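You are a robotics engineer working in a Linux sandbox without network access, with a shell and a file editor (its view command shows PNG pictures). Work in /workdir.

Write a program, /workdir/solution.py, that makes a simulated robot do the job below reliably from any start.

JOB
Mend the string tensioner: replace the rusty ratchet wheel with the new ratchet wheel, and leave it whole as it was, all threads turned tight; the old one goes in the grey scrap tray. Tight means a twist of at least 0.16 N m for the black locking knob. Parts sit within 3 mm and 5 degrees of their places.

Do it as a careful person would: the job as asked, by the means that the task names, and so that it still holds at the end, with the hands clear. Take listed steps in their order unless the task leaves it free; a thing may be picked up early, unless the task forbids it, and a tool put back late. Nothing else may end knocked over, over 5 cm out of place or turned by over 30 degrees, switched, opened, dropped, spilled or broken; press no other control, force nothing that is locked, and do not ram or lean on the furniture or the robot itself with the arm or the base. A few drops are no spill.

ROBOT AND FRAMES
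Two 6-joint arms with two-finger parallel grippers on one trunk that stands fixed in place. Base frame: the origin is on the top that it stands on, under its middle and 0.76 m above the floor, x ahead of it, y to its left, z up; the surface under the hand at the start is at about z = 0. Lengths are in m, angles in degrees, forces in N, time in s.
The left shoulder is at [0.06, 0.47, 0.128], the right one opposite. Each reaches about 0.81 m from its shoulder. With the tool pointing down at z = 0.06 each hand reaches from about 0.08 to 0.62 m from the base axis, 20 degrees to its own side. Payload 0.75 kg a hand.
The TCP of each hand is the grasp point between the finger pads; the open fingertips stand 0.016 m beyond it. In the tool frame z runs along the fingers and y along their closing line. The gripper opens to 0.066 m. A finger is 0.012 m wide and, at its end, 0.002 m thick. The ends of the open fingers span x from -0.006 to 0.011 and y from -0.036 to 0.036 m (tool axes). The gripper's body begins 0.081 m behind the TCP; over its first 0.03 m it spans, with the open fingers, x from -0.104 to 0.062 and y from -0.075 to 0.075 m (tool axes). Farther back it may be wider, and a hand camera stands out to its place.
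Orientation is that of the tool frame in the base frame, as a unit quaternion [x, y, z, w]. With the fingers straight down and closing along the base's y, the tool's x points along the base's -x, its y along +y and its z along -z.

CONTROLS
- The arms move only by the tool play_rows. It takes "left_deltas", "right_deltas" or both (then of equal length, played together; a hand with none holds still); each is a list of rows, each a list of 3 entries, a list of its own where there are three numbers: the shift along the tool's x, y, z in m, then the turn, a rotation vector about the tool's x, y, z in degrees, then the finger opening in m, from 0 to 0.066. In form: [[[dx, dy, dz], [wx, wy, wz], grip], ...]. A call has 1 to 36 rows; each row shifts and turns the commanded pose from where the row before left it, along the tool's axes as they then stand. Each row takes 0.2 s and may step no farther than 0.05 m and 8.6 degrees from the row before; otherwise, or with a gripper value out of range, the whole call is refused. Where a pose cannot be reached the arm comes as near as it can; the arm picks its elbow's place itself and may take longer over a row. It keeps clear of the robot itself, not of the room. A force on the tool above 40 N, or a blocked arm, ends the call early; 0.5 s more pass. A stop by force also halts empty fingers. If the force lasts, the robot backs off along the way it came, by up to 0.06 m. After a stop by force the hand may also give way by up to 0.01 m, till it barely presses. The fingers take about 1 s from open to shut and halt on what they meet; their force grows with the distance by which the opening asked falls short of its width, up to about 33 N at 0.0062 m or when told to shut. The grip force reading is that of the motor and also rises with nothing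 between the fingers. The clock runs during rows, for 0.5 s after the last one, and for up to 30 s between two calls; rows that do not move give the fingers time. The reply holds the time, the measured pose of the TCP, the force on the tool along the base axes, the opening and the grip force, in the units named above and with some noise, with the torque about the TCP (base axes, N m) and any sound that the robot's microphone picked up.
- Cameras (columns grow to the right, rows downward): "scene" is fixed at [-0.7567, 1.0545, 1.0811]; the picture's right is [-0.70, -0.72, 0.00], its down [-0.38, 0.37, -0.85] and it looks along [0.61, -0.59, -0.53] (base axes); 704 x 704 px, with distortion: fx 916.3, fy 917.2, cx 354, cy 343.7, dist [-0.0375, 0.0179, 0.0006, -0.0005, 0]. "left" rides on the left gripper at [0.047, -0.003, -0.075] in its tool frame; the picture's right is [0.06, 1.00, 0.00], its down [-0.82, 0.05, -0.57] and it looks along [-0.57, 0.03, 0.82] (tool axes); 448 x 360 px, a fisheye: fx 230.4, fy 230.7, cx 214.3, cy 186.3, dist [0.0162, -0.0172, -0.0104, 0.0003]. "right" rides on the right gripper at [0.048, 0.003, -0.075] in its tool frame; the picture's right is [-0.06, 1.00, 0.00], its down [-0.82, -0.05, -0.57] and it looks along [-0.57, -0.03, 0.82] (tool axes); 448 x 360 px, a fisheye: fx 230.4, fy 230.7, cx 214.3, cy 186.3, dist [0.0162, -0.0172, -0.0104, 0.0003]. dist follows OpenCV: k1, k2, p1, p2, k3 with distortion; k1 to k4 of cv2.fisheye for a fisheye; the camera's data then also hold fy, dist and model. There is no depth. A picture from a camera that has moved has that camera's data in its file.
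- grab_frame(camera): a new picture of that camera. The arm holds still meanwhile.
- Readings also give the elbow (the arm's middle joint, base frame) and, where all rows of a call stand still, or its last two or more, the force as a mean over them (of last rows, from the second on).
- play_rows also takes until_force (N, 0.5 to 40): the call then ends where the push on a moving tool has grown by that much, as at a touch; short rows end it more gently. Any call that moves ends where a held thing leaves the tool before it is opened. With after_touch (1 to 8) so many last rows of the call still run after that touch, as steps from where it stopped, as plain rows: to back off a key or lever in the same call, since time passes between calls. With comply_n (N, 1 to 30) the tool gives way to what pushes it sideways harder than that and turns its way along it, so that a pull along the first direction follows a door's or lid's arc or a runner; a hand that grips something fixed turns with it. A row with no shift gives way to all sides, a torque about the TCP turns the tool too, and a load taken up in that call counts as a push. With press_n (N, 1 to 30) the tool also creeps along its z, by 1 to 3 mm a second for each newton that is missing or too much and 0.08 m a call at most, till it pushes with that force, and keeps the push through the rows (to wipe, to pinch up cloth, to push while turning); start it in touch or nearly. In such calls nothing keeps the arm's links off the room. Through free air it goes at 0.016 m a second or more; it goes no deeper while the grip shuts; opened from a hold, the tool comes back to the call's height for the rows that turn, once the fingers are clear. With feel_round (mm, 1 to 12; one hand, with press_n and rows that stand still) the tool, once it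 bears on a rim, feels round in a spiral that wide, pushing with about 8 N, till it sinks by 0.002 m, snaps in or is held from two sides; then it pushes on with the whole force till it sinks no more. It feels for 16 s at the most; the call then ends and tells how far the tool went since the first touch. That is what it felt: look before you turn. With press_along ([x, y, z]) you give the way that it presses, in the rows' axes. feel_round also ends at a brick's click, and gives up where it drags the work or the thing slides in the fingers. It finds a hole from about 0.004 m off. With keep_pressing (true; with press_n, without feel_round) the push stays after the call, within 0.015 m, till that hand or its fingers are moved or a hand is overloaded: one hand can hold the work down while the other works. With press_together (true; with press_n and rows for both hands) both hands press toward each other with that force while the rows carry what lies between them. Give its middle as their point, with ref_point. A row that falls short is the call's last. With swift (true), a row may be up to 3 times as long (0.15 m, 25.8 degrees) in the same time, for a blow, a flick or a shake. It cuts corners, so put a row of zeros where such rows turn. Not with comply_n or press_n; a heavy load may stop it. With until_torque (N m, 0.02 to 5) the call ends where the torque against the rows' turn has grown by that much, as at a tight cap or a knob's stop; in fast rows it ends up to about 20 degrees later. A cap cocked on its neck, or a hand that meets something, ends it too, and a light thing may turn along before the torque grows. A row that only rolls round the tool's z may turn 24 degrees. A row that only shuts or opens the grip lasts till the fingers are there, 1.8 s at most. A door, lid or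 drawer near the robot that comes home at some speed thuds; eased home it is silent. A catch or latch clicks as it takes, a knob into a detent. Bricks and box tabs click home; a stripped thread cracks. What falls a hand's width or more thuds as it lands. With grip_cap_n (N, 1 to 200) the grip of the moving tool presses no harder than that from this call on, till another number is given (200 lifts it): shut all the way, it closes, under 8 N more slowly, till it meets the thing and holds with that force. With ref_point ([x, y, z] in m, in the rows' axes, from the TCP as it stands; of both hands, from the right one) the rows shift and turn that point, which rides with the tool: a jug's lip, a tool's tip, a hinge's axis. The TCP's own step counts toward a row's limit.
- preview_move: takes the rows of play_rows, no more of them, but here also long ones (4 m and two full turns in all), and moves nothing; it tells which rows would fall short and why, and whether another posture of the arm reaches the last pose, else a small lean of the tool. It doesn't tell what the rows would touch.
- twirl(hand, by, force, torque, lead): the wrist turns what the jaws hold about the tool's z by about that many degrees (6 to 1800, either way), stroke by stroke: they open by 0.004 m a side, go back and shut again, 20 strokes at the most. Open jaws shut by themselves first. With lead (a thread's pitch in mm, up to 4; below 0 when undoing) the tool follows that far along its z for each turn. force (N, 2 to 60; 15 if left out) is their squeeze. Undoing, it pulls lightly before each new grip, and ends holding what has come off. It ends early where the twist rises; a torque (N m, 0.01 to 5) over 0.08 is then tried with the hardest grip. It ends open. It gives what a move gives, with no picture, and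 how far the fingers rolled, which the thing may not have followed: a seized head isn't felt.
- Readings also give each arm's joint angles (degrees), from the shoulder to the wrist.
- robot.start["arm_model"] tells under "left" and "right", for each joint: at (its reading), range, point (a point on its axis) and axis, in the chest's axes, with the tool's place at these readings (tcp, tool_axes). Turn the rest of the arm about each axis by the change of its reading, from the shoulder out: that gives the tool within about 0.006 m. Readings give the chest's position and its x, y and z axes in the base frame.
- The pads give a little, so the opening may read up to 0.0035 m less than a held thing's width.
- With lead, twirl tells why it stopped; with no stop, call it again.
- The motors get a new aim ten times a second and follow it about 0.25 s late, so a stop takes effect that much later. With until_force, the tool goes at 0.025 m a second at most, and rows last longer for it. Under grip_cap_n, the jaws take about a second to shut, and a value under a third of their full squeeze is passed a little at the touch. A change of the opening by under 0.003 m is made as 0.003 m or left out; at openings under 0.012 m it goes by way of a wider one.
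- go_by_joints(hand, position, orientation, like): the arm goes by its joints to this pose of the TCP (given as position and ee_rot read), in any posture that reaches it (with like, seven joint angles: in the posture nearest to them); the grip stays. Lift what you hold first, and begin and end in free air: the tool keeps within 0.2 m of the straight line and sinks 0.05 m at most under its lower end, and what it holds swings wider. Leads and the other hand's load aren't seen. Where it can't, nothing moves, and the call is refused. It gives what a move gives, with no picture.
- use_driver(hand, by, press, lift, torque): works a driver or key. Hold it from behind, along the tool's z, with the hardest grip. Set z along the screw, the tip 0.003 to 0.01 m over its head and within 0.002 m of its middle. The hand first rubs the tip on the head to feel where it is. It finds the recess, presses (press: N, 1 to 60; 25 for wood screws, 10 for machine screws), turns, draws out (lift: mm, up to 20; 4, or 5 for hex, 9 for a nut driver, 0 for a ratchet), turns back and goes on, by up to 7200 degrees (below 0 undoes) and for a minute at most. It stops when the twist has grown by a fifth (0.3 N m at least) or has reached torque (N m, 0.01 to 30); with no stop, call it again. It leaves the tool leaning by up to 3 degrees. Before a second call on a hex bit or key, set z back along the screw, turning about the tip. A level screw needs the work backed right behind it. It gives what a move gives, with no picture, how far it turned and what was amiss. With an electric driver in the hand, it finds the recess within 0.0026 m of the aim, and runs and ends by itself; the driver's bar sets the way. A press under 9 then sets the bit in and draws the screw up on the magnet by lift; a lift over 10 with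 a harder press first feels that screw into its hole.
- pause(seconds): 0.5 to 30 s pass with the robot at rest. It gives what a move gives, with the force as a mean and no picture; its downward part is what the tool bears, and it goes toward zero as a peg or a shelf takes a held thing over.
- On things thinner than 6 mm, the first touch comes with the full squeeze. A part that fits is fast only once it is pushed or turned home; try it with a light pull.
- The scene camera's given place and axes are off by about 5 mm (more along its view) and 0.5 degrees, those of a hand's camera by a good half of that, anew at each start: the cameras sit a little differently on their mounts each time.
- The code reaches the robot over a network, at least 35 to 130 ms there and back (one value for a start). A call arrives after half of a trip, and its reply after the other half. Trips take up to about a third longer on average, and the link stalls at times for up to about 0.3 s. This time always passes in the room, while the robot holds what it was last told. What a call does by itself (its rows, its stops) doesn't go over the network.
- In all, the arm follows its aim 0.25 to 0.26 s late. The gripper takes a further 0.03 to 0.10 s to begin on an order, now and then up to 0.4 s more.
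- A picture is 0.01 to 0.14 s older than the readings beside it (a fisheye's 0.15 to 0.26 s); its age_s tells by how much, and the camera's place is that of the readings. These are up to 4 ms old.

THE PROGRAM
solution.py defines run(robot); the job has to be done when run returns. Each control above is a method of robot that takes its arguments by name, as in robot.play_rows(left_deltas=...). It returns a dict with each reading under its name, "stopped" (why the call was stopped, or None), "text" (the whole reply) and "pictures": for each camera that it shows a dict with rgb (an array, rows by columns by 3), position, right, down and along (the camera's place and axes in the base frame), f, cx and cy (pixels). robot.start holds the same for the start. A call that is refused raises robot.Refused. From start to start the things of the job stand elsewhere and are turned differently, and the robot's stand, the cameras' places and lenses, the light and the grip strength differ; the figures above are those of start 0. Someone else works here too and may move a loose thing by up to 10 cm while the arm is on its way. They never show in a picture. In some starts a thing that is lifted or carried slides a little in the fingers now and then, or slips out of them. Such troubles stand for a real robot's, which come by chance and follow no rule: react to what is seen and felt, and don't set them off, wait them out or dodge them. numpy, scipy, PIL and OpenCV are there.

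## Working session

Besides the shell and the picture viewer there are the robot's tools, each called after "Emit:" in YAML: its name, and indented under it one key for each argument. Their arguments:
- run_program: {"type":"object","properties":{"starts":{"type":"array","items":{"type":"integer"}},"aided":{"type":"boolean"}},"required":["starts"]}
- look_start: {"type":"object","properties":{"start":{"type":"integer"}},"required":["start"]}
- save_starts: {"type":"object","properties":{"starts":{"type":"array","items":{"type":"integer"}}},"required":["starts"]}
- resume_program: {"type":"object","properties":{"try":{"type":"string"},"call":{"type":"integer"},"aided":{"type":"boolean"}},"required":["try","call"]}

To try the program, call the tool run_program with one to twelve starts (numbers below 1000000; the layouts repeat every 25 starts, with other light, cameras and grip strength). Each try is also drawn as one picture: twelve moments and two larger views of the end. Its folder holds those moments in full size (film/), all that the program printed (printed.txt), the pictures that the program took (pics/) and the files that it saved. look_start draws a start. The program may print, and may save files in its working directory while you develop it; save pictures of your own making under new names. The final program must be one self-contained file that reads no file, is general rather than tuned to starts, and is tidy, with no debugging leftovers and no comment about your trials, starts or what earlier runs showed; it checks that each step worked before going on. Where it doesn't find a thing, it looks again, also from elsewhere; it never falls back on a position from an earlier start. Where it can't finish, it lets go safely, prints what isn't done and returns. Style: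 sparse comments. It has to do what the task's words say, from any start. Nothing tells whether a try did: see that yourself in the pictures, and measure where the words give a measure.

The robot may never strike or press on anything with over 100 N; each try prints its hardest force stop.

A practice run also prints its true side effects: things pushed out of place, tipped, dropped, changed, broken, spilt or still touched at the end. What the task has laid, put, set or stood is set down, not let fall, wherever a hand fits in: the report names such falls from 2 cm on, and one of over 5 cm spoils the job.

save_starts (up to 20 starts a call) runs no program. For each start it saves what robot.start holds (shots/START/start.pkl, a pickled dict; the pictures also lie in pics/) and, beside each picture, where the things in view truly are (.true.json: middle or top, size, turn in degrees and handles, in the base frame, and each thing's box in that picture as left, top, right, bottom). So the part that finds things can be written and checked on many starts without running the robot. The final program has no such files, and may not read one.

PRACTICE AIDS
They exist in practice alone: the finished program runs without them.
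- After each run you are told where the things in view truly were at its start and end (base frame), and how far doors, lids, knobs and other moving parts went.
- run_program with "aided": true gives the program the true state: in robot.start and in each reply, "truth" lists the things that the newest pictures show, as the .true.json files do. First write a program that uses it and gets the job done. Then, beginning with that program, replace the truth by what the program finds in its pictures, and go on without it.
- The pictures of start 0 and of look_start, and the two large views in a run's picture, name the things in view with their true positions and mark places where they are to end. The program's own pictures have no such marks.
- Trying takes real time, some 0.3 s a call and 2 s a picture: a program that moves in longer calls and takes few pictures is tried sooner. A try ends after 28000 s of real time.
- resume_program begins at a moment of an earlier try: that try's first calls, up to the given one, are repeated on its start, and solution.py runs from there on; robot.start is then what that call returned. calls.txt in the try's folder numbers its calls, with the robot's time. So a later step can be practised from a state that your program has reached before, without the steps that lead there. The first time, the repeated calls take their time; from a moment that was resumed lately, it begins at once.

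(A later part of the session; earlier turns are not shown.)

```bash
cd /workdir && cat src/b_view.py src/c_edges.py
```

```text
class Grid:
    """A level raster: columns run along x, rows along y."""

    def __init__(self, low, high, cell):
        self.low, self.cell = np.array(low, float), cell
        self.x, self.y = np.meshgrid(np.arange(low[0], high[0], cell, dtype=np.float32),
                                     np.arange(low[1], high[1], cell, dtype=np.float32))

    def points(self, z):
        return np.dstack([self.x, self.y, np.full_like(self.x, z)])

    def place(self, cells):
        return self.low + self.cell * np.asarray(cells, float)

    def cells(self, xy):
        return (np.asarray(xy)[..., :2] - self.low) / self.cell


TABLE = Grid((-0.05, -0.6), (0.6, 0.55), 0.001)


class View:
    """A hand camera's picture with its true pose."""

    def __init__(self, picture, arm):
        self.arm, self.width = arm, arm.width
        self.rgb = np.asarray(picture["rgb"], np.float32)
        self.gray = cv2.cvtColor(self.rgb, cv2.COLOR_RGB2GRAY)
        self.tone = np.sqrt(self.rgb * (100 / max(np.median(self.gray), 10)) + 8)
        self.soft = cv2.GaussianBlur(self.tone, (0, 0), 0.6)
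        self.f = np.array([picture["f"], picture["fy"]], np.float32)
        self.c = np.array([picture["cx"], picture["cy"]], np.float32)
        self.k = [float(k) for k in picture["dist"]]
        R, t = given_pose(picture)
        tool = R @ arm.eye_R.T
        self.q = arm.ik(t - tool @ arm.eye_t, tool, arm.q)
        self.place(arm.errors)
        self.free = self.clear_of_fingers()

    def pose(self, errors):
        p, R = self.arm.true_pose(self.q, errors)
        return R @ rot(errors[11:14]) @ self.arm.eye_R, p + R @ (self.arm.eye_t + errors[14:]), p, R

    def place(self, errors):
        self.R, self.t, self.tool_p, self.tool_R = self.pose(errors)

    def bent(self, angle):
        a2, k = angle * angle, self.k
        return 1 + a2 * (k[0] + a2 * (k[1] + a2 * (k[2] + a2 * k[3])))

    def project(self, points):
        points = np.asarray(points)
        c = (points - self.t.astype(points.dtype)) @ self.R.astype(points.dtype)
        r = np.hypot(c[..., 0], c[..., 1]) + 1e-9
        angle = np.arctan2(r, c[..., 2])
        pixels = c[..., :2] * (angle * self.bent(angle) / r)[..., None] * self.f + self.c
        return np.where((angle < 1.25)[..., None], pixels, -99)

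    def rays(self, pixels):
        a = (np.asarray(pixels, float) - self.c) / self.f
        d = np.linalg.norm(a, axis=-1) + 1e-12
        angle = d.copy()
        for _ in range(8):
            angle = d / self.bent(angle)
        return np.concatenate([a * (np.sin(angle) / d)[..., None], np.cos(angle)[..., None]], -1) @ self.R.T

    def on_level(self, pixels, z):
        rays = self.rays(pixels)
        return self.t + rays * ((z - self.t[2]) / rays[..., 2:])

    def sample(self, image, points, how=cv2.INTER_LINEAR):
        u = self.project(points).astype(np.float32)
        return cv2.remap(image, u[..., 0], u[..., 1], how)

    def clear_of_fingers(self):
        free = np.zeros(self.gray.shape, np.uint8)
        cv2.circle(free, tuple(int(c) for c in self.c), 245, 1, -1)
        half = self.width / 2
        for side in (-1, 1):
            finger = np.array([[x, side * (half + y), z] for x, y, z in (
                (0.012, -0.002, 0.019), (0.012, 0.006, 0.019), (-0.008, -0.002, 0.019), (-0.008, 0.006, 0.019),
                (0.014, -0.002, -0.04), (0.014, 0.03, -0.03), (0.014, 0.045, -0.05), (-0.03, -0.002, -0.07),
                (0.005, -0.002, -0.07), (-0.01, 0.05, -0.07))])
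            pixels = self.project(self.tool_p + finger @ self.tool_R.T)
            corner = [[free.shape[1] * (side > 0), y] for y in (170, free.shape[0])]
            hull = cv2.convexHull(np.vstack([pixels[pixels[:, 0] != -99], corner]).astype(np.int32))
            cv2.fillConvexPoly(free, hull, 0)
        return free

    def without(self, points):
        """The same view, with what lies behind these points left out."""
        view, pixels = copy.copy(self), self.project(points)
        view.free = cv2.fillConvexPoly(self.free.copy(), cv2.convexHull(pixels.astype(np.int32)), 0)
        return view

    def flatten(self):
        """Lays the picture on the table, with even contrast."""
        points = TABLE.points(0.0)
        near = np.hypot(TABLE.x - self.t[0], TABLE.y - self.t[1]) < 1.5 * self.t[2]
        seen = ((self.sample(self.free, points, cv2.INTER_NEAREST) > 0) & near).astype(np.float32)
        gray = cv2.GaussianBlur(self.sample(self.gray, points), (0, 0), 0.8)
        weight = cv2.blur(seen, (25, 25)) + 1e-3
        gray = (gray - cv2.blur(gray * seen, (25, 25)) / weight) * seen
        gray /= np.sqrt(np.abs(cv2.blur(gray * gray, (25, 25))) / weight + 25)
        self.flat = np.clip(128 + 50 * gray, 0, 255).astype(np.uint8)
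        self.flat_seen = cv2.erode(seen.astype(np.uint8), np.ones((17, 17), np.uint8))


class Outline:
    """Points on a thing's edges, in its own axes, with the way each edge runs (anticlockwise round the thing).

    side 1 marks lower edges, seen where the wall faces the camera, -1 upper edges, which stand
    out where it faces away, 0 edges seen all round. rough is how far the true edge strays.
    """

    def __init__(self, points, ways, side=0, rough=0.0):
        self.points, self.ways = np.array(points), np.array(ways)
        self.normals = np.cross(self.ways, UP)
        self.side, self.rough = side + np.zeros(len(points)), rough + np.zeros(len(points))

    def __add__(self, other):
        return Outline(*(np.concatenate([getattr(self, name), getattr(other, name)])
                         for name in ("points", "ways", "side", "rough")))

    def raised(self, z):
        return Outline(self.points + UP * z, self.ways, self.side, self.rough)


def ring(radius, z=0.0, side=0, rough=0.0):
    a = np.linspace(0, 2 * np.pi, int(24 + 2400 * radius), endpoint=False)
    return Outline(np.c_[radius * np.cos(a), radius * np.sin(a), z + 0 * a], np.c_[-np.sin(a), np.cos(a), 0 * a],
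                   side, rough)


def line(a, b, side=0, gap=0.003):
    a, b = np.array(a), np.array(b)
    n = int(np.linalg.norm(b - a) / gap) + 1
    return Outline(np.linspace(a, b, n + 2)[1:-1], [unit(b - a)] * n, side)


def rectangle(length, width, z=0.0, side=0, corner=0.008):
    x, y = length / 2, width / 2
    edges = [line([s * x, s * (corner - y), z], [s * x, s * (y - corner), z], side)
             + line([s * (x - corner), s * y, z], [s * (corner - x), s * y, z], side) for s in (1, -1)]
    return edges[0] + edges[1]


def level_edges(view, grid, z):
    """Edge directions (as doubled angles) of a picture laid on the level z, and where it shows that level."""
    points = grid.points(z)
    seen = view.sample(view.free, points, cv2.INTER_NEAREST) > 0
    seen &= np.hypot(grid.x - view.t[0], grid.y - view.t[1]) < 1.7 * (view.t[2] - z)
    seen = cv2.erode(seen.astype(np.uint8), np.ones((3, 3), np.uint8)).astype(np.float32)
    image = cv2.GaussianBlur(view.sample(view.tone, points), (0, 0), 0.7)
    gx, gy = (cv2.Sobel(image, cv2.CV_32F, 1 - k, k, scale=0.125) for k in (0, 1))
    power = (gx * gx + gy * gy).sum(2)
    scale = seen / (power + cv2.blur(power, (5, 5)) + 0.02) * 1.6
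    return (gx * gx - gy * gy).sum(2) * scale, 2 * (gx * gy).sum(2) * scale, seen


def outline_votes(edges, grid, outline, yaw=0.0):
    """For each cell as the outline's middle: the share of it that edges bear out, and the share in sight."""
    points, normals = (a @ rot(UP * yaw).T for a in (outline.points, outline.normals))
    cells = points[:, :2] / grid.cell
    half = int(np.abs(cells).max()) + 2
    low = np.floor(cells).astype(int)
    weights = (normals[:, 0] ** 2 - normals[:, 1] ** 2, 2 * normals[:, 0] * normals[:, 1], np.ones(len(cells)))
    maps = []
    for image, weight in zip(edges, weights):
        kernel = np.zeros((2 * half + 1, 2 * half + 1), np.float32)
        for corner in ((0, 0), (0, 1), (1, 0), (1, 1)):
            share = np.prod(1 - np.abs(low + corner - cells), axis=1)
            np.add.at(kernel, (half + low[:, 1] + corner[1], half + low[:, 0] + corner[0]), weight * share)
        maps.append(cv2.filter2D(image, -1, kernel / len(cells), borderType=cv2.BORDER_CONSTANT))
    return maps[0] + maps[1], maps[2]


def peaks(score, grid, count=5, apart=0.015):
    score, found = score.copy(), []
    for _ in range(count):
        row, column = np.unravel_index(np.argmax(score), score.shape)
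        found.append((grid.place([column, row]), float(score[row, column])))
        cv2.circle(score, (int(column), int(row)), int(apart / grid.cell), -9.0, -1)
    return found


def edges_across(view, outline, p, R, reach):
    """Edges that cross the outline's normals within reach pixels.

    Gives, for each point in sight: how a change of pose moves it, its roughness in pixels, and
    the places and strengths of the edges along its normal.
    """
    points, normals = p + outline.points @ R.T, outline.normals @ R.T
    facing = (unit(view.t - points) * normals).sum(1)
    keep = (facing * outline.side >= 0) & (view.sample(view.free, points[None], cv2.INTER_NEAREST)[0] > 0)
    if keep.sum() < 4:
        return None
    points = points[keep]
    u = view.project(points)
    slopes = np.stack([view.project(points + 1e-5 * axis) - u for axis in R.T], 2) / 1e-5
    along = unit(np.einsum("nij,nj->ni", slopes, outline.ways[keep]))
    across = along[:, ::-1] * [1, -1]
    shift = np.einsum("ni,nij->nj", across, slopes)
    steps = np.arange(-reach - 1.5, reach + 1.6, 0.5)
    lanes = []
    for lane in (-1.2, 0.0, 1.2):
        pixels = (u[:, None] + across[:, None] * steps[:, None] + lane * along[:, None]).astype(np.float32)
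        lanes.append(cv2.remap(view.soft, pixels[..., 0], pixels[..., 1], cv2.INTER_LINEAR,
                               borderMode=cv2.BORDER_REPLICATE))
    profile = sum(lanes) / 3
    rise = np.linalg.norm(profile[:, 4:] - profile[:, :-4], axis=2) / 2
    sideways = np.linalg.norm(lanes[2] - lanes[0], axis=2)[:, 3:-3] / 2.4
    before, top, after = rise[:, :-2], rise[:, 1:-1], rise[:, 2:]
    places = steps[3:-3] + 0.25 * np.clip((after - before) / (2 * top - before - after + 1e-9), -1, 1)
    strengths = (top > before) * (top >= after) * top ** 2 / (top ** 2 + 4 * sideways ** 2 + 0.25 ** 2)
    rough = outline.rough[keep] * np.abs((shift * outline.normals[keep]).sum(1))
    return np.c_[shift, np.cross(outline.points[keep], shift)], rough, places, strengths ** 2, np.flatnonzero(keep)


def fit_outline(views, outline, p, R, spread, reach=6):
    """Moves a pose till its outline lies on edges; spread is how freely, along and about its own axes.

    Gives the pose, the share of the outline in sight that edges bear out, and the share in sight.
    """
    spread, moved = np.array(spread, float), np.zeros(6)
    for reach, blurs in ((reach, (reach / 2, reach / 3, reach / 4)), (4, (1.5, 1.2, 1.0)), (3, (0.8, 0.6, 0.6))):
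        found = [e for e in (edges_across(view, outline, p, R, reach) for view in views) if e]
        if not found:
            return p, R, 0.0, 0.0
        J, rough, places, strengths, _ = (np.concatenate(a) for a in zip(*found))
        J, step = J * spread, np.zeros(6)
        for blur in np.repeat(blurs, 3):
            width = np.hypot(blur, rough)
            pull = strengths * np.exp(-0.5 * ((places - (J @ step)[:, None]) / width[:, None]) ** 2)
            mass = pull.sum(1) + 1e-9
            weight = mass / (mass + 0.15) / width ** 2 / 4
            aim = (pull * places).sum(1) / mass
            step = np.linalg.solve(J.T @ (J * weight[:, None]) + np.eye(6), J.T @ (weight * aim) - moved)
        moved += step
        p, R = p + R @ (step * spread)[:3], R @ rot((step * spread)[3:])
    whole = len(outline.side) - np.abs(outline.side).sum() / 2
    return p, R, float(np.sqrt(pull.max(1)).mean()), len(J) / len(views) / whole
```

```bash
cd /workdir && cat src/d_calibrate.py src/e_things.py src/z_dev.py src/t7.py off.py
```

```text
def shared_rays(a, b, levels):
    """Rays, in camera axes, to spots of the cloth that two views both show."""
    both = a.flat_seen & b.flat_seen
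    if both.sum() < 3000:
        return None
    here = cv2.goodFeaturesToTrack(a.flat, 200, 0.15, 8, mask=both, blockSize=9)
    if here is None:
        return None
    there, found, unlike = cv2.calcOpticalFlowPyrLK(a.flat, b.flat, here, None, winSize=(17, 17), maxLevel=levels)
    good = (found[:, 0] > 0) & (unlike[:, 0] < 14)
    if good.sum() < 20:
        return None
    here, there = here[good, 0], there[good, 0]
    _, flat = cv2.findHomography(here, there, cv2.RANSAC, 1.0)
    if flat is None or flat.sum() < 20:
        return None
    return [unit(np.c_[TABLE.place(c[flat[:, 0] > 0]), np.zeros(flat.sum())] - v.t) @ v.R
            for c, v in ((here, a), (there, b))]


def table_misses(pose_a, rays_a, pose_b, rays_b):
    """How far apart matched rays meet the table, as an angle."""
    spots, reach = [], []
    for (R, t), rays in ((pose_a, rays_a), (pose_b, rays_b)):
        rays = rays @ R.T
        reach.append(-t[2] / rays[:, 2:])
        spots.append(t[:2] + rays[:, :2] * reach[-1])
    return ((spots[0] - spots[1]) / np.hypot(*reach)).ravel()


def fingertips_seen(views):
    """Where the fingertips lie in the camera's axes, from views that were all taken with open fingers."""
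    view = copy.copy(views[0])
    view.soft = np.median([other.soft for other in views], 0).astype(np.float32)
    view.free = np.ones_like(view.free)
    half = np.mean([other.width for other in views]) / 2 + 0.0002
    fingers = [line([0.0071, s * half, 0.016], [-0.001, s * half, 0.016], gap=0.0007)
               + line([-0.0023, s * half, 0.014], [-0.0088, s * half, -0.024], gap=0.0015)
               + line([0.0086, s * (half + 0.002), 0.0136], [0.0134, s * (half + 0.0164), -0.014], gap=0.0012)
               for s in (-1, 1)]
    shifts = [[x, y, 0.0] for x in (-0.003, 0.003) for y in (-0.003, 0.003)]
    fits = [fit_outline([view], fingers[0] + fingers[1], view.tool_p + view.tool_R @ shift, view.tool_R,
                        [0.004] * 3 + [0] * 3, reach=12) for shift in shifts]
    p, R, borne, _ = max(fits, key=lambda fit: fit[2])
    return (p + R @ TIPS - view.t) @ view.R if borne > 0.6 else None


def calibrate(arm, views):
    """Finds the arm's errors with which all views agree on the cloth and show the fingers where they are."""
    spread = np.r_[np.radians([0.6, 0.6, 3, 3, 3, 0.5, 0.5, 1e-3]), 1e-6, 1e-6, 0.002, np.radians([0.3] * 3), [0.003] * 3]
    tips = fingertips_seen(views)
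    for levels in (3, 2, 0):
        for view in views:
            view.flatten()
        pairs = [(i, j, shared_rays(views[i], views[j], levels)) for i in range(len(views)) for j in range(i)]
        pairs = [pair for pair in pairs if pair[2]]
        if len(pairs) < len(views) - 1:
            return False

        def misses(x):
            poses = [view.pose(x * spread) for view in views]
            e = np.concatenate([table_misses(poses[i][:2], a, poses[j][:2], b) for i, j, (a, b) in pairs]) / 0.002
            R, t, tool_p, tool_R = poses[0]
            off = [] if tips is None else ((tool_p + tool_R @ TIPS - t) @ R - tips) / 0.00005
            return np.r_[e / (1 + e * e) ** 0.25, off, 4 * x]

        fit = least_squares(misses, arm.errors / spread, max_nfev=25)
        arm.errors = fit.x * spread
        for view in views:
            view.place(arm.errors)
    arm.read(arm.reply)
    arm.fit = (len(pairs), np.median(np.abs(fit.fun)), tips is not None)  #DEV
    return np.median(np.abs(fit.fun)) < 0.8


CHROMA = np.array([[1, -1, 0], [1, 1, -2]], np.float32).T / np.sqrt([2, 6], dtype=np.float32)
GREY = (-0.02, -0.1)
SPINDLE_TIP = 0.121


class Part:
    """A round part. Its pose (p, R) is that of the middle of its top face."""

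    def __init__(self, name, seat, height, radius, depth, face, colour, rims):
        self.name, self.seat, self.height, self.radius = name, seat, height, radius
        self.depth, self.face, self.colour, self.rims = depth, face, np.array(colour, np.float32), rims
        self.outline = rims + ring(0.0052) if face[0] else rims
        self.p, self.R = None, LEVEL

    def hull(self, p, R, margin=0.0):
        rim = ring(self.radius + margin).points[::4]
        return p + np.vstack([rim, rim - UP * self.height]) @ R.T

    def likeness(self, rgb):
        """How well colours match the part's, however bright; glare may wash them out."""
        chroma = np.log(rgb + 12) @ CHROMA
        share = np.clip(chroma @ self.colour / (self.colour @ self.colour), 0.6, 1.3)
        return np.exp(-0.5 * ((chroma - share[..., None] * self.colour) ** 2).sum(-1) / 0.12 ** 2)

    def face_match(self, view, p, R):
        points = np.stack([p + ring(0.01).points * r / 0.01 @ R.T for r in np.linspace(*self.face, 4)])
        seen = view.sample(view.free, points, cv2.INTER_NEAREST) > 0
        return float(self.likeness(view.sample(view.rgb, points)[seen]).mean()) if seen.mean() > 0.4 else 0.0

    def fit(self, views, p, R, spread, reach=8, outline=None):
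        """The nearby pose that the views bear out best, and how well, from 0 to 1."""
        p, R, borne, seen = fit_outline(views, outline or self.outline, p, R, spread, reach)
        colour = max(self.face_match(view, p, R) for view in views)
        return p, R, borne * min(1.0, colour / 0.5, seen / 0.5)

    def candidates(self, view, count=5):
        """Places that look like the part's face."""
        z = self.height + 0.006
        grid = Grid(view.t[:2] - 1.3 * (view.t[2] - z), view.t[:2] + 1.3 * (view.t[2] - z), 0.0015)
        points = grid.points(z)
        seen = (view.sample(view.free, points, cv2.INTER_NEAREST) > 0).astype(np.float32)
        rgb = cv2.GaussianBlur(view.sample(view.rgb, points), (0, 0), 0.7)
        light = np.log(rgb.mean(2) + 12)
        slope = np.hypot(*np.gradient(light))
        even = (self.likeness(rgb) / (1 + (slope / 0.08) ** 2)).astype(np.float32)
        distance = np.hypot(*np.mgrid[-25:26, -25:26]) * grid.cell

        def mean(image, inner, outer):
            kernel = ((distance >= inner) & (distance <= outer)).astype(np.float32)
            return cv2.filter2D(image * seen, -1, kernel / kernel.sum(), borderType=cv2.BORDER_CONSTANT)

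        score = mean(even, *self.face) - 0.5 * mean(even, self.radius + 0.003, self.radius + 0.009)
        if self.face[0]:
            score *= 0.6 + np.clip(mean(light, 0.007, 0.011) - mean(light, 0.0, 0.005), 0.0, 0.8)
        score *= mean(seen, 0.0, 0.012) > 0.95
        return [at(xy, z) for xy, value in peaks(score, grid, count) if value > 0.1]

    def seek(self, view):
        """The best pose that one view offers for the part lying somewhere, and its score."""
        best = (None, LEVEL, 0.0)
        for p in self.candidates(view):
            for z in (self.height, self.height + 0.01, self.height + 0.02):
                found = self.fit([view], view.on_level(view.project(p), z), LEVEL, [0.004] * 3 + [0.15, 0.15, 0])
                if found[2] > best[2] and found[0][2] > self.height - 0.012:
                    best = found
        return best


def make_parts():
    teeth = ring(0.0134) + ring(0.0246, -0.0043, rough=0.001)
    wheel = dict(seat=0.03, height=0.015, radius=0.026, depth=0.0125, face=(0.007, 0.021), rims=teeth)
    return (
        Part("rusty ratchet wheel", colour=(0.23, 0.2), **wheel),
        Part("new ratchet wheel", colour=GREY, **wheel),
        Part("brass drum half", 0.045, 0.014, 0.024, 0.0125, (0.007, 0.017), (0.19, 0.78),
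             ring(0.0193) + ring(0.0239, -0.0048) + ring(0.0236, -0.014, 1)),
        Part("blue drum half", 0.059, 0.014, 0.024, 0.0115, (0.007, 0.021), (-0.4, -0.8),
             ring(0.0237, 0.0, -1) + ring(0.0238, -0.01, 1)),
        Part("white nylon collar", 0.073, 0.016, 0.013, 0.0125, (0.0068, 0.0112), GREY,
             ring(0.0128, 0.0, -1) + ring(0.0129, -0.016, 1)),
        Part("red hand wheel", 0.089, 0.018, 0.0255, 0.014, (0.007, 0.022), (0.67, 0.32),
             ring(0.0254, 0.0, -1) + ring(0.0256, -0.0126, 1)),
        Part("black locking knob", 0.108, 0.025, 0.0167, 0.015, (0.0, 0.014), GREY,
             ring(0.0165, 0.0, -1) + ring(0.0161, -0.0176, 1)))


class Box:
    """A rectangular thing standing on the table, known by its upper edge."""

    def __init__(self, name, length, width, height, side, corner):
        self.name, self.size, self.height = name, np.array([length, width]), height
        self.outline = rectangle(length, width, 0.0, side, corner)
        self.edge = rectangle(length, width, 0.0, 0, 0.0)
        self.p, self.R = None, LEVEL

    @property
    def yaw(self):
        return np.arctan2(self.R[1, 0], self.R[0, 0])

    def fit(self, views, p, R, reach=6):
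        p, R, borne, seen = fit_outline(views, self.outline, p, R, [0.003, 0.003, 0, 0, 0, 0.04], reach)
        return p, R, borne * min(1.0, seen * len(views) / 0.4)

    def distance(self, xy):
        local = (np.asarray(xy)[..., :2] - self.p[:2]) @ self.R[:2, :2]
        return np.linalg.norm(np.maximum(np.abs(local) - self.size / 2, 0.0), axis=-1)

    def seek(self, views, around, span):
        """The best pose within span of a place, and its score."""
        grid = Grid(around[:2] - span - self.size[0], around[:2] + span + self.size[0], 0.002)
        edges = [sum(maps) for maps in zip(*(level_edges(view, grid, self.height) for view in views))]
        near = np.hypot(grid.x - around[0], grid.y - around[1]) < span
        guesses = []
        for yaw in np.radians(np.arange(0, 180, 3)):
            votes, seen = outline_votes(edges, grid, self.edge, yaw)
            guesses += [(score, tuple(xy), yaw) for xy, score in peaks(near * votes / (seen + 0.5), grid, 2, 0.03)]
        return max((self.fit(views, at(xy, self.height), rot(UP * yaw)) for _, xy, yaw in sorted(guesses)[-8:]),
                   key=lambda found: found[2])


import pickle, time, traceback
np.set_printoptions(precision=2, suppress=True, linewidth=200)
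class Spy:
    def __init__(s, robot):
        s._r = robot; s.log = []; s.start = robot.start; s.Refused = robot.Refused; s.n = 0; s.truth = {}
        s.note(robot.start)
    def note(s, r):
        for x in r.get('truth', []) or []: s.truth[x['name']] = x
    def __getattr__(s, name):
        f = getattr(s._r, name)
        def g(**k):
            r = f(**k); s.n += 1
            s.log.append((name, k, r)); s.note(r)
            return r
        return g
def run(robot):
    spy = Spy(robot)
    try:
        test(spy)
    except Exception:
        traceback.print_exc(file=__import__('sys').stdout)
    finally:
        pickle.dump((robot.start, spy.log), open('log.pkl', 'wb'))

def test(robot):
    L, A = Arm(robot, 'left'), Arm(robot, 'right'); Arm.learning = False
    L.sync(); A.sync()
    views = []
    for p, y in (([0.27, 0.36, 0.25], 0), ([0.2, 0.27, 0.16], -45), ([0.30, 0.20, 0.2], 45), ([0.2, 0.16, 0.24], 0), ([0.14, 0.25, 0.13], 40)):
        L.go(p, pointing_down(L.heading(p) + np.radians(y)), rest=3, step=0.045); views.append(L.look())
    print(calibrate(L, views), L.fit, np.degrees(L.errors[:5]), L.errors[5:8] * 1000)
    w = np.array(robot.truth['new ratchet wheel']['centre'])
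    for z, y in ((0.10,0),(0.07,60),(0.07,-60)):
        L.go(at(w,z), pointing_down(L.heading(w)+np.radians(y)), rest=3); L.look()
    L.go([0.25, 0.36, 0.2], pointing_down(0), step=0.045)
    views = []
    for p, y in (([0.27, -0.33, 0.25], 0), ([0.12, -0.24, 0.22], 0), ([0.2, -0.27, 0.17], 45), ([0.30, -0.20, 0.2], -45), ([0.19, -0.12, 0.25], 0), ([0.24, -0.08, 0.2], 45), ([0.22, -0.03, 0.21], -40)):
        A.go(p, pointing_down(A.heading(p) + np.radians(y)), rest=3, step=0.045); views.append(A.look())
    print(calibrate(A, views), A.fit, np.degrees(A.errors[:5]), A.errors[5:8] * 1000)
    c = np.array(robot.truth['black locking knob']['centre'])[:2]; h = A.heading(c)
    for y in (-60, 60):
        A.go(at(c, 0.17), pointing_down(h+np.radians(y)), rest=3); A.look()
    if abs(robot.truth['tensioner base']['yaw'] + 57) < 1:
        d = np.array([np.cos(h), np.sin(h)])
        R = pointing_down(h) @ rot(np.radians([0,-55,0]))
        if R[:2,2] @ d < 0: R = pointing_down(h) @ rot(np.radians([0,55,0]))
        A.go(at(c-0.09*d, 0.2), R)
        for r, z in ((0.05,0.12),(0.05,0.09)):
            A.go(at(c-r*d, z), R); A.look()
import pickle,glob,numpy as np,cv2,time
from core import *
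np.set_printoptions(precision=2,suppress=True,linewidth=200)
class Fake:
    def __init__(s,st): s.start=st
def load(run):
    d=(glob.glob(f'/workdir/runs/{run}')+glob.glob(f'/workdir/runs/{run}*'))[0]
    st,log=pickle.load(open(d+'/log.pkl','rb'))
    arms={h:Arm(Fake(st),h) for h in ('left','right')}
    V=[];truth={}
    for n,(name,k,r) in enumerate(log):
        for x in r.get('truth',[]) or []: truth[x['name']]=x
        if 'time' in r:
            for a in arms.values(): a.read(r)
        if name=='grab_frame' and k['camera']!='scene':
            v=View(r['pictures'][k['camera']],arms[k['camera']]);v.n=n+1;v.truth=dict(truth);V.append(v)
    return arms,V,st,log
def save(ims,out='/workdir/v/a.png',cols=None):
    ims=[np.clip(i,0,255).astype(np.uint8) for i in ims]
    ims=[i if i.ndim==3 else np.dstack([i]*3) for i in ims]
    cols=cols or len(ims);h=max(i.shape[0] for i in ims);w=max(i.shape[1] for i in ims)
    W=np.zeros((h*((len(ims)+cols-1)//cols),w*cols,3),np.uint8)
    for k,i in enumerate(ims): W[k//cols*h:k//cols*h+i.shape[0],k%cols*w:k%cols*w+i.shape[1]]=i
    cv2.imwrite(out,W[...,::-1])
```

```bash
cd /workdir && cat src/t5.py; echo ------; cat src/t6.py; echo -----; cat an20.py; echo; cat sheet.py; ls runs
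```

```text
def test(robot):
    robot.start = pickle.load(open('/workdir/runs/008_start9/log.pkl','rb'))[0]
    A = Arm(robot, 'right'); L = Arm(robot, 'left'); Arm.learning = False
    A.errors = np.r_[np.radians([0.06,0.35,-0.75,-2.53,1.78]), np.array([3.03,1.35,-4.76])/1000, 0,0,0]
    A.read(robot.pause(seconds=0.5)); A.grip = 0
    A.command = A.q.copy(); A.sync()
    c = np.array([0.2394,-0.0531])
    def T(n):
        A.look(); x = robot.truth[n]; return x['centre'], x['yaw'], x['tilt']
    def st(tag): print(tag, robot.n, 't', A.reply['time'], A.p*1000, 'w %.1f' % (A.width*1000), A.reply['right_grip_force'], A.force, A.reply['stopped'] or '', A.reply['text'].split('chest axes')[1][62:].strip())
    R = pointing_down(np.radians(-63+180))
    def park(n, k, z):
        k = np.array(k); Rk = pointing_down(A.heading(k))
        A.follow([(at(c,0.165),R),(at(k,0.165),Rk),(at(k,z+0.015),Rk)], step=0.04); st('over'); A.look()
        A.go(at(k,z-0.001),Rk,step=0.005); st('down'); print(T(n))
        A.set_grip(OPEN); A.go(at(k,0.06),Rk); print(T(n))
        A.go(at(k,0.165),Rk, step=0.04)
    def take(n, z):
        A.follow([(at(c,0.17),R),(at(c,0.14),R)], step=0.04); A.look()
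        A.go(at(c,z+0.02),R); A.look()
        A.go(at(c,z),R,step=0.01); st('at'); A.look()
        A.set_grip(0, grip_cap_n=15); st('grip'); A.look()
        A.go(at(c,0.155),R,step=0.012); st('up'); print(T(n))
    park('red hand wheel', (0.13,-0.32), 0.02)
    take('white nylon collar', 0.091); park('white nylon collar', (0.05,-0.29), 0.018)
    take('blue drum half', 0.076); park('blue drum half', (0.05,-0.21), 0.017)
    take('brass drum half', 0.062); park('brass drum half', (0.11,-0.15), 0.017)
    for dy in (-90, 0, 70):
        Ry = rot(UP*np.radians(dy)) @ R
        A.follow([(at(c,0.15),Ry),(at(c,0.09),Ry)]); A.look()
        A.go(at(c,0.15),Ry)
    take('rusty ratchet wheel', 0.048)
    t = np.array([0.318,-0.307]); Rt = pointing_down(np.radians(robot.truth['grey scrap tray']['yaw']+90))
    A.follow([(at(c,0.165),R),(at(t,0.165),Rt),(at(t,0.08),Rt)], step=0.04); A.look()
    A.go(at(t,0.023),Rt,step=0.008); st('tray'); A.set_grip(OPEN); A.go(at(t,0.08),Rt); print(T('rusty ratchet wheel'), robot.truth['grey scrap tray'])
    A.go(at(t,0.17),Rt)
    A.go(at(c,0.17),R); A.look()
    for z in (0.13, 0.08, 0.055): A.go(at(c,z),R); A.look()
    A.go(at(c,0.17),R)
    A.go([0.12,-0.22,0.17],pointing_down(A.heading([0.12,-0.22]))); A.look()
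    L.read(A.reply); L.command = L.q.copy(); L.sync()
    views=[]
    for p, y in (([0.28, 0.33, 0.24], 0), ([0.2, 0.27, 0.16], -45), ([0.28, 0.19, 0.2], 45), ([0.19, 0.15, 0.24], 0), ([0.15, 0.3, 0.1], 40), ([0.16,0.2,0.12],-40)):
        L.go(p, pointing_down(L.heading(p) + np.radians(y)), rest=3, step=0.04); views.append(L.look())
    print(calibrate(L, views), L.fit, np.degrees(L.errors[:5]), L.errors[5:8] * 1000)
    w = np.array(robot.truth['new ratchet wheel']['centre']); print(robot.truth['new ratchet wheel'], robot.truth['spare part board'])
    for z, y in ((0.1,0),(0.06,0),(0.06,90),(0.06,-90)):
        L.go(at(w,z), pointing_down(L.heading(w)+np.radians(y))); L.look()
------

def test(robot):
    robot.start = pickle.load(open('/workdir/runs/008_start9/log.pkl','rb'))[0]
    A = Arm(robot, 'right'); Arm.learning = False
    A.errors = np.r_[np.radians([0.09,0.24,-0.65,-2.37,1.72]), np.array([3.19,1.44,-3.34])/1000, 0,0,0]
    A.read(robot.pause(seconds=0.5)); A.grip = OPEN
    A.command = A.q.copy(); A.sync()
    c = np.array([0.2385,-0.054]); h = A.heading(c); d = np.array([np.cos(h), np.sin(h)])
    R = pointing_down(h) @ rot(np.radians([0,-55,0]))
    if R[:2,2] @ d < 0: R = pointing_down(h) @ rot(np.radians([0,55,0]))
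    A.go(at(c-0.06*d, 0.2), R)
    for r, z in ((0.03,0.15),(0.01,0.115),(0.02,0.09)):
        A.go(at(c-r*d, z), R); A.look()
    A.go(at(c-0.06*d, 0.2), R)
    A.go(at(c, 0.17), pointing_down(h)); A.look()
    for y in (-90, 90):
        A.go(at(c, 0.15), pointing_down(h+np.radians(y))); A.look()
-----
from off import *
S=pickle.load(open('v/S.pkl','rb'))
rusty,new,brass,blue,collar,red,knob=make_parts()
base=Box('base',.1885,.123,.019,-1,.008);tray=Box('tray',.118,.098,.031,0,.012);board=Box('board',.09,.09,.008,-1,.004)
def sh(f): return '%s yaw %.1f q %.2f'%(f[0]*1000,np.degrees(np.arctan2(f[1][1,0],f[1][0,0]))%180,f[2])
for s,d in S.items():
    V=d['right'];T=V[-1].truth;t=time.time()
    f=base.seek(V[:7],np.array([.22,-.05]),.25);print(s,'base',sh(f),T['tensioner base']['centre'],T['tensioner base']['yaw']%180,'%.1fs'%(time.time()-t))
    k=knob.fit(V[-2:],at(f[0],.133),LEVEL,[.003,.003,.001,0,0,0]);g=base.fit(V[-2:],f[0],f[1]);print('   knob',sh(k),'base close',sh(g), 'none %.2f'%base.seek(V[:7],np.array([.2,-.35]),.1)[2])
    f=tray.seek(V[:7],np.array([.25,-.33]),.22);print('   tray',sh(f),T['grey scrap tray']['centre'],T['grey scrap tray']['yaw']%180,'none %.2f'%tray.seek(V[:7],np.array([.3,.1]),.1)[2])
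    V=d['left'];t=time.time();F=[new.seek(v) for v in V];w=np.array(T['new ratchet wheel']['centre'])
    print('   new',[(round(f[2],2),None if f[0] is None else int(apart(f[0],w)*1000)) for f in F],'%.1fs'%(time.time()-t))
    f=board.seek(V,w,.08);print('   board',sh(f),T['spare part board']['centre'])
    print('   absent',{p.name[:5]:round(max(p.seek(v)[2] for v in V[:4]),2) for p in (rusty,brass,blue,collar,red,knob)})

import sys,glob,os
from PIL import Image, ImageDraw
def sheet(files,out='v/a.png',cols=3,crop=None,scale=1.0):
    ims=[]
    for f in files:
        im=Image.open(f).convert('RGB')
        if crop: im=im.crop(crop)
        im=im.resize((int(im.width*scale),int(im.height*scale)),Image.LANCZOS)
        ImageDraw.Draw(im).text((3,3),os.path.basename(f)[:-4],fill='yellow'); ims.append(im)
    w,h=ims[0].size
    W=Image.new('RGB',(w*min(cols,len(ims)),h*((len(ims)+cols-1)//cols)))
    for i,im in enumerate(ims): W.paste(im.resize((w,h)),((i%cols)*w,(i//cols)*h))
    W.save(out)
if __name__=='__main__':
    run=glob.glob('runs/'+sys.argv[1]+'*')[0]
    fs=sorted(f for f in glob.glob(run+'/pics/*.png') if 'scene' not in f and '000_' not in f)
    sel=eval('fs'+sys.argv[2]) if sys.argv[2][0]=='[' else [glob.glob(run+'/pics/%03d_*.png'%int(n))[0] for n in sys.argv[2].split(',')]
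    sheet(sel,cols=int(sys.argv[3]) if len(sys.argv)>3 else 3,scale=float(sys.argv[4]) if len(sys.argv)>4 else 1,crop=eval(sys.argv[5]) if len(sys.argv)>5 else None)
003_start0
004_start0
004_start4
004_start9
005_start9
006_start9
007_start9
008_start9
009_start9
010_start9
011_start9
012_start15
012_start17
012_start2
012_start22
012_start24
012_start3
012_start8
```

View /workdir/start0/pics/000_scene.png

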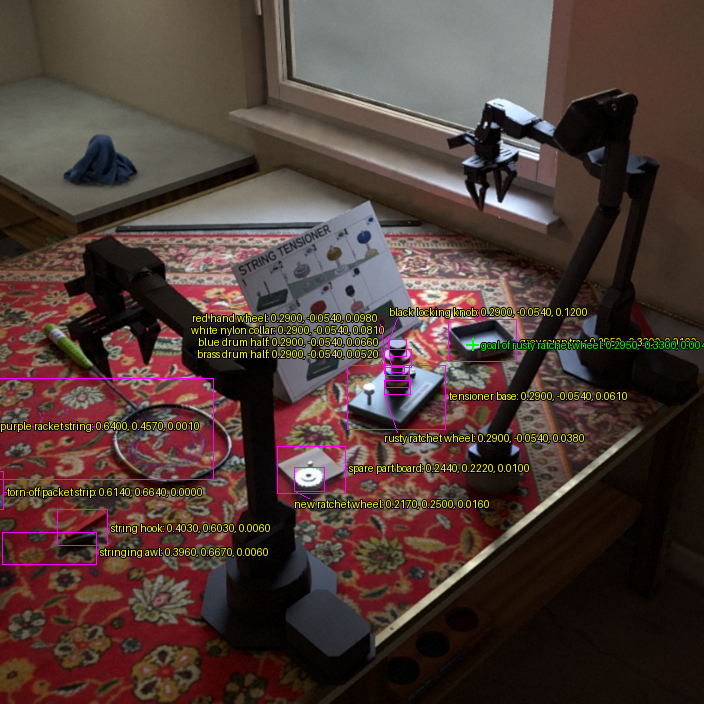

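```bash
cd /workdir && cat src/t3.py; echo ----; cat src/t4.py; python3 sheet.py 010 '[0:40:2]' 5 0.7; cat runs/010_start9/printed.txt | head -70 | cut -c1-220
```

```text
def test(robot):
    L, A = Arm(robot, 'left'), Arm(robot, 'right')
    A.errors = np.r_[np.radians([0.06,0.35,-0.75,-2.53,1.78]), np.array([3.03,1.35,-4.76])/1000, 0,0,0]
    A.read(A.reply)
    c = np.array([0.2394,-0.0531])
    def T(n):
        A.look(); x = robot.truth[n]; return x['centre'], x['yaw'], x['tilt']
    def st(tag): print(tag, robot.n, 't', A.reply['time'], A.p*1000, np.degrees(A.R[:2,2]), 'w %.1f' % (A.width*1000), A.reply['right_grip_force'], A.force, A.reply['right_ft_torque'][2], A.reply['stopped'], A.reply['text'].split('chest axes')[1][54:].strip())
    R = pointing_down(A.heading(c))
    A.go(at(c, 0.2), R, step=0.04)
    A.go(at(c, 0.16), R)
    A.learning = False
    A.roll(np.radians(165) - A.q[5]); st('rolled')
    R = pointing_down(A.heading(c) - np.radians(165))
    A.grip = 0.046
    A.go(at(c, 0.134), R, step=0.01); st('down')
    A.look()
    z = 0.134
    for i in range(13):
        A.set_grip(0.0, rest=1, grip_cap_n=20); st('grip')
        A.roll(np.radians(-330)); st('turned')
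        print(T('black locking knob'), robot.truth['tensioner base']['centre'], robot.truth['tensioner base']['yaw'])
        z += 0.00115
        if i >= 5:
            z0 = A.p[2]
            keep = A.command.copy()
            A.go(A.p + UP*0.004, A.R, step=0.002); st('pull')
            k = T('black locking knob'); print(k)
            if k[0][2] > 0.1215 + (i+1)*0.00115 + 0.0015: break
            A.play([keep]*2)
        A.set_grip(0.046, rest=0)
        A.roll(np.radians(330))
        if abs(A.p[2]-z) > 0.002 or np.hypot(*(A.p[:2]-c)) > 0.0012:
            A.go(at(c, z), R); st('fix')
    A.go(at(c, 0.18), A.R); st('up')
    print(T('black locking knob'))
    A.go(at(c+[0,-0.06], 0.2), pointing_down(A.heading(c)))
    print(T('black locking knob'))
    robot.grab_frame(camera='scene')
    pickle.dump((A.command, A.lag_bias), open('state.pkl','wb'))
----

def test(robot):
    print(list(robot.start))
    robot.start = pickle.load(open('/workdir/runs/008_start9/log.pkl','rb'))[0]
    A = Arm(robot, 'right')
    A.errors = np.r_[np.radians([0.06,0.35,-0.75,-2.53,1.78]), np.array([3.03,1.35,-4.76])/1000, 0,0,0]
    A.read(robot.pause(seconds=0.5)); A.grip = 0
    A.command = A.q.copy(); A.sync(); A.learning = False
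    c = np.array([0.2394,-0.0531])
    def T(n):
        A.look(); x = robot.truth[n]; return x['centre'], x['yaw'], x['tilt']
    def st(tag): print(tag, robot.n, 't', A.reply['time'], A.p*1000, np.degrees(A.R[:2,2]), 'w %.1f' % (A.width*1000), A.reply['right_grip_force'], A.force, A.reply['stopped'] or '', A.reply['text'].split('chest axes')[1][62:].strip())
    R = pointing_down(A.heading(c))
    k = np.array([0.14,-0.24]); Rk = pointing_down(A.heading(k))
    A.follow([(at(k,0.17),Rk),(at(k,0.04),Rk)]); st('over')
    A.go(at(k,0.0255),Rk,step=0.005); st('down'); print(T('black locking knob'))
    A.set_grip(OPEN); A.go(at(k,0.07),Rk); print(T('black locking knob'))
    A.follow([(at(k,0.17),Rk),(at(c,0.17),R),(at(c,0.135),R)]); st('above'); A.look()
    A.go(at(c,0.108),R,step=0.01); st('at'); A.look()
    A.set_grip(0, grip_cap_n=15); st('grip'); A.look()
    held = A.p.copy()
    A.go(at(held,0.14),R,step=0.006); st('up'); print(T('red hand wheel'))
    rng = np.random.default_rng(1)
    for i in range(14):
        a = rng.uniform(0, 2*np.pi); d = (0,0.5,1,1.5,2,2.5,3)[i%7]*0.001*np.array([np.cos(a),np.sin(a)])
        h = A.heading(c); side = np.array([np.sin(h),-np.cos(h)])*0.006
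        A.follow([(at(c+d+side,0.15),R),(at(c+d,0.135),R)], step=0.008)
        p0 = A.p.copy(); f0 = A.force
        cmd = A.command.copy(); cmd[1] = A.q[1] - A.lag(A.q, np.ones(6))[1]
        A.play([cmd + np.radians([0,x,0,0,0,0]) for x in (0,0.4,0.8,1.2,1.5,1.5,1.5)])
        print(i, 'aim', d*1000, 'was', (p0-at(c,0.135))*1000, 'now', (A.p-at(c,0.135))*1000, A.force, T('red hand wheel'), A.reply['stopped'])
        A.go(at(A.p,0.142),R,step=0.008)
over 3 t 125.2 [ 130.6  -318.74   35.98] w 50.0 16.1 [-0.81  0.39  3.57]  
down 5 t 127.2 [ 130.59 -318.99   19.65] w 50.0 15.9 [ 0.71 -0.76  9.  ]  
([0.123, -0.318, 0.009], -65.0, 0)
([0.123, -0.318, 0.009], -65.0, 0)
at 15 t 139.1 [240.17 -53.15  91.45] w 66.0 0.1 [0.92 0.74 3.77]  
grip 17 t 142.7 [239.53 -52.99  89.94] w 25.2 12.2 [-0.16 -1.13  3.34]  
up 19 t 145.0 [239.5  -53.05 154.57] w 25.2 12.9 [ 0.19  0.77 -4.67]  
([0.23, -0.052, 0.146], -64.0, 0)
over 21 t 148.8 [  48.75 -289.83   33.13] w 25.2 12.3 [ 0.38 -0.05  3.5 ]  
down 23 t 150.7 [  50.32 -289.08   17.77] w 25.3 12.5 [ 0.32 -1.58  9.67]  
([0.043, -0.289, 0.008], -88.0, 0)
([0.043, -0.289, 0.008], -88.0, 0)
at 33 t 163.0 [240.03 -51.93  76.71] w 66.0 0.1 [0.72 0.96 3.43]  
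grip 35 t 165.3 [238.6  -51.83  75.69] w 47.4 12.8 [-0.81 -1.16  4.25]  
up 37 t 167.9 [239.39 -53.46 154.56] w 47.4 12.8 [-0.04  0.97 -5.45]  
([0.231, -0.054, 0.145], -65.0, 0)
over 39 t 171.4 [  49.19 -208.58   30.27] w 47.4 11.9 [-0.73  0.62  3.1 ]  
down 41 t 173.2 [  49.99 -208.08   16.27] w 47.4 13.3 [-1.38 -1.61 10.03]  
([0.042, -0.209, 0.007], -90.0, 0)
([0.042, -0.209, 0.007], -90.0, 0)
at 51 t 184.5 [239.75 -52.85  61.86] w 66.0 0.0 [0.6  0.78 3.15]  
grip 53 t 186.8 [239.17 -53.09  60.3 ] w 47.8 13.2 [-0.81 -1.35  3.95]  
up 55 t 189.8 [240.63 -52.65 151.84] w 47.8 12.7 [ 0.65  1.39 -6.34]  
([0.231, -0.052, 0.144], -63.0, 0)
over 57 t 193.1 [ 109.57 -148.99   31.53] w 47.8 13.0 [0.39 0.85 1.62]  
down 59 t 195.1 [ 109.73 -148.28   15.87] w 47.8 13.0 [0.11 0.25 7.79]  
([0.101, -0.148, 0.007], -99.0, 0)
([0.101, -0.148, 0.007], -99.0, 0)
at 78 t 224.5 [239.27 -51.73  48.56] w 65.6 0.1 [0.13 1.44 3.5 ]  
grip 80 t 226.6 [239.3  -52.63  46.47] w 51.7 12.5 [-1.58 -2.3   2.37]  
up 82 t 230.0 [240.22 -52.07 152.12] w 51.7 12.9 [ 0.98  1.01 -6.67]  
([0.231, -0.052, 0.143], -63.0, 0)
tray 86 t 238.1 [ 318.46 -305.62   22.09] w 51.7 12.9 [1.01 0.32 2.17]  
([0.311, -0.305, 0.012], -168.0, 0) {'name': 'grey scrap tray', 'centre': [0.315, -0.302, 0.016], 'size': [0.12, 0.1, 0.032], 'yaw': -78.0, 'tilt': 0, 'foot_top_z': [0.0, 0.032]}
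True (15, np.float64(0.1389816946630681)) [ 0.12 -0.03 -0.51  0.48 -0.33] [-0.85  0.52  3.91]
{'name': 'new ratchet wheel', 'centre': [0.218, 0.247, 0.015], 'size': [0.052, 0.052, 0.015], 'yaw': 39.0, 'tilt': 0, 'foot_top_z': [0.008, 0.023]} {'name': 'spare part board', 'centre': [0.256, 0.265, 0.01], 'size': [0.
```

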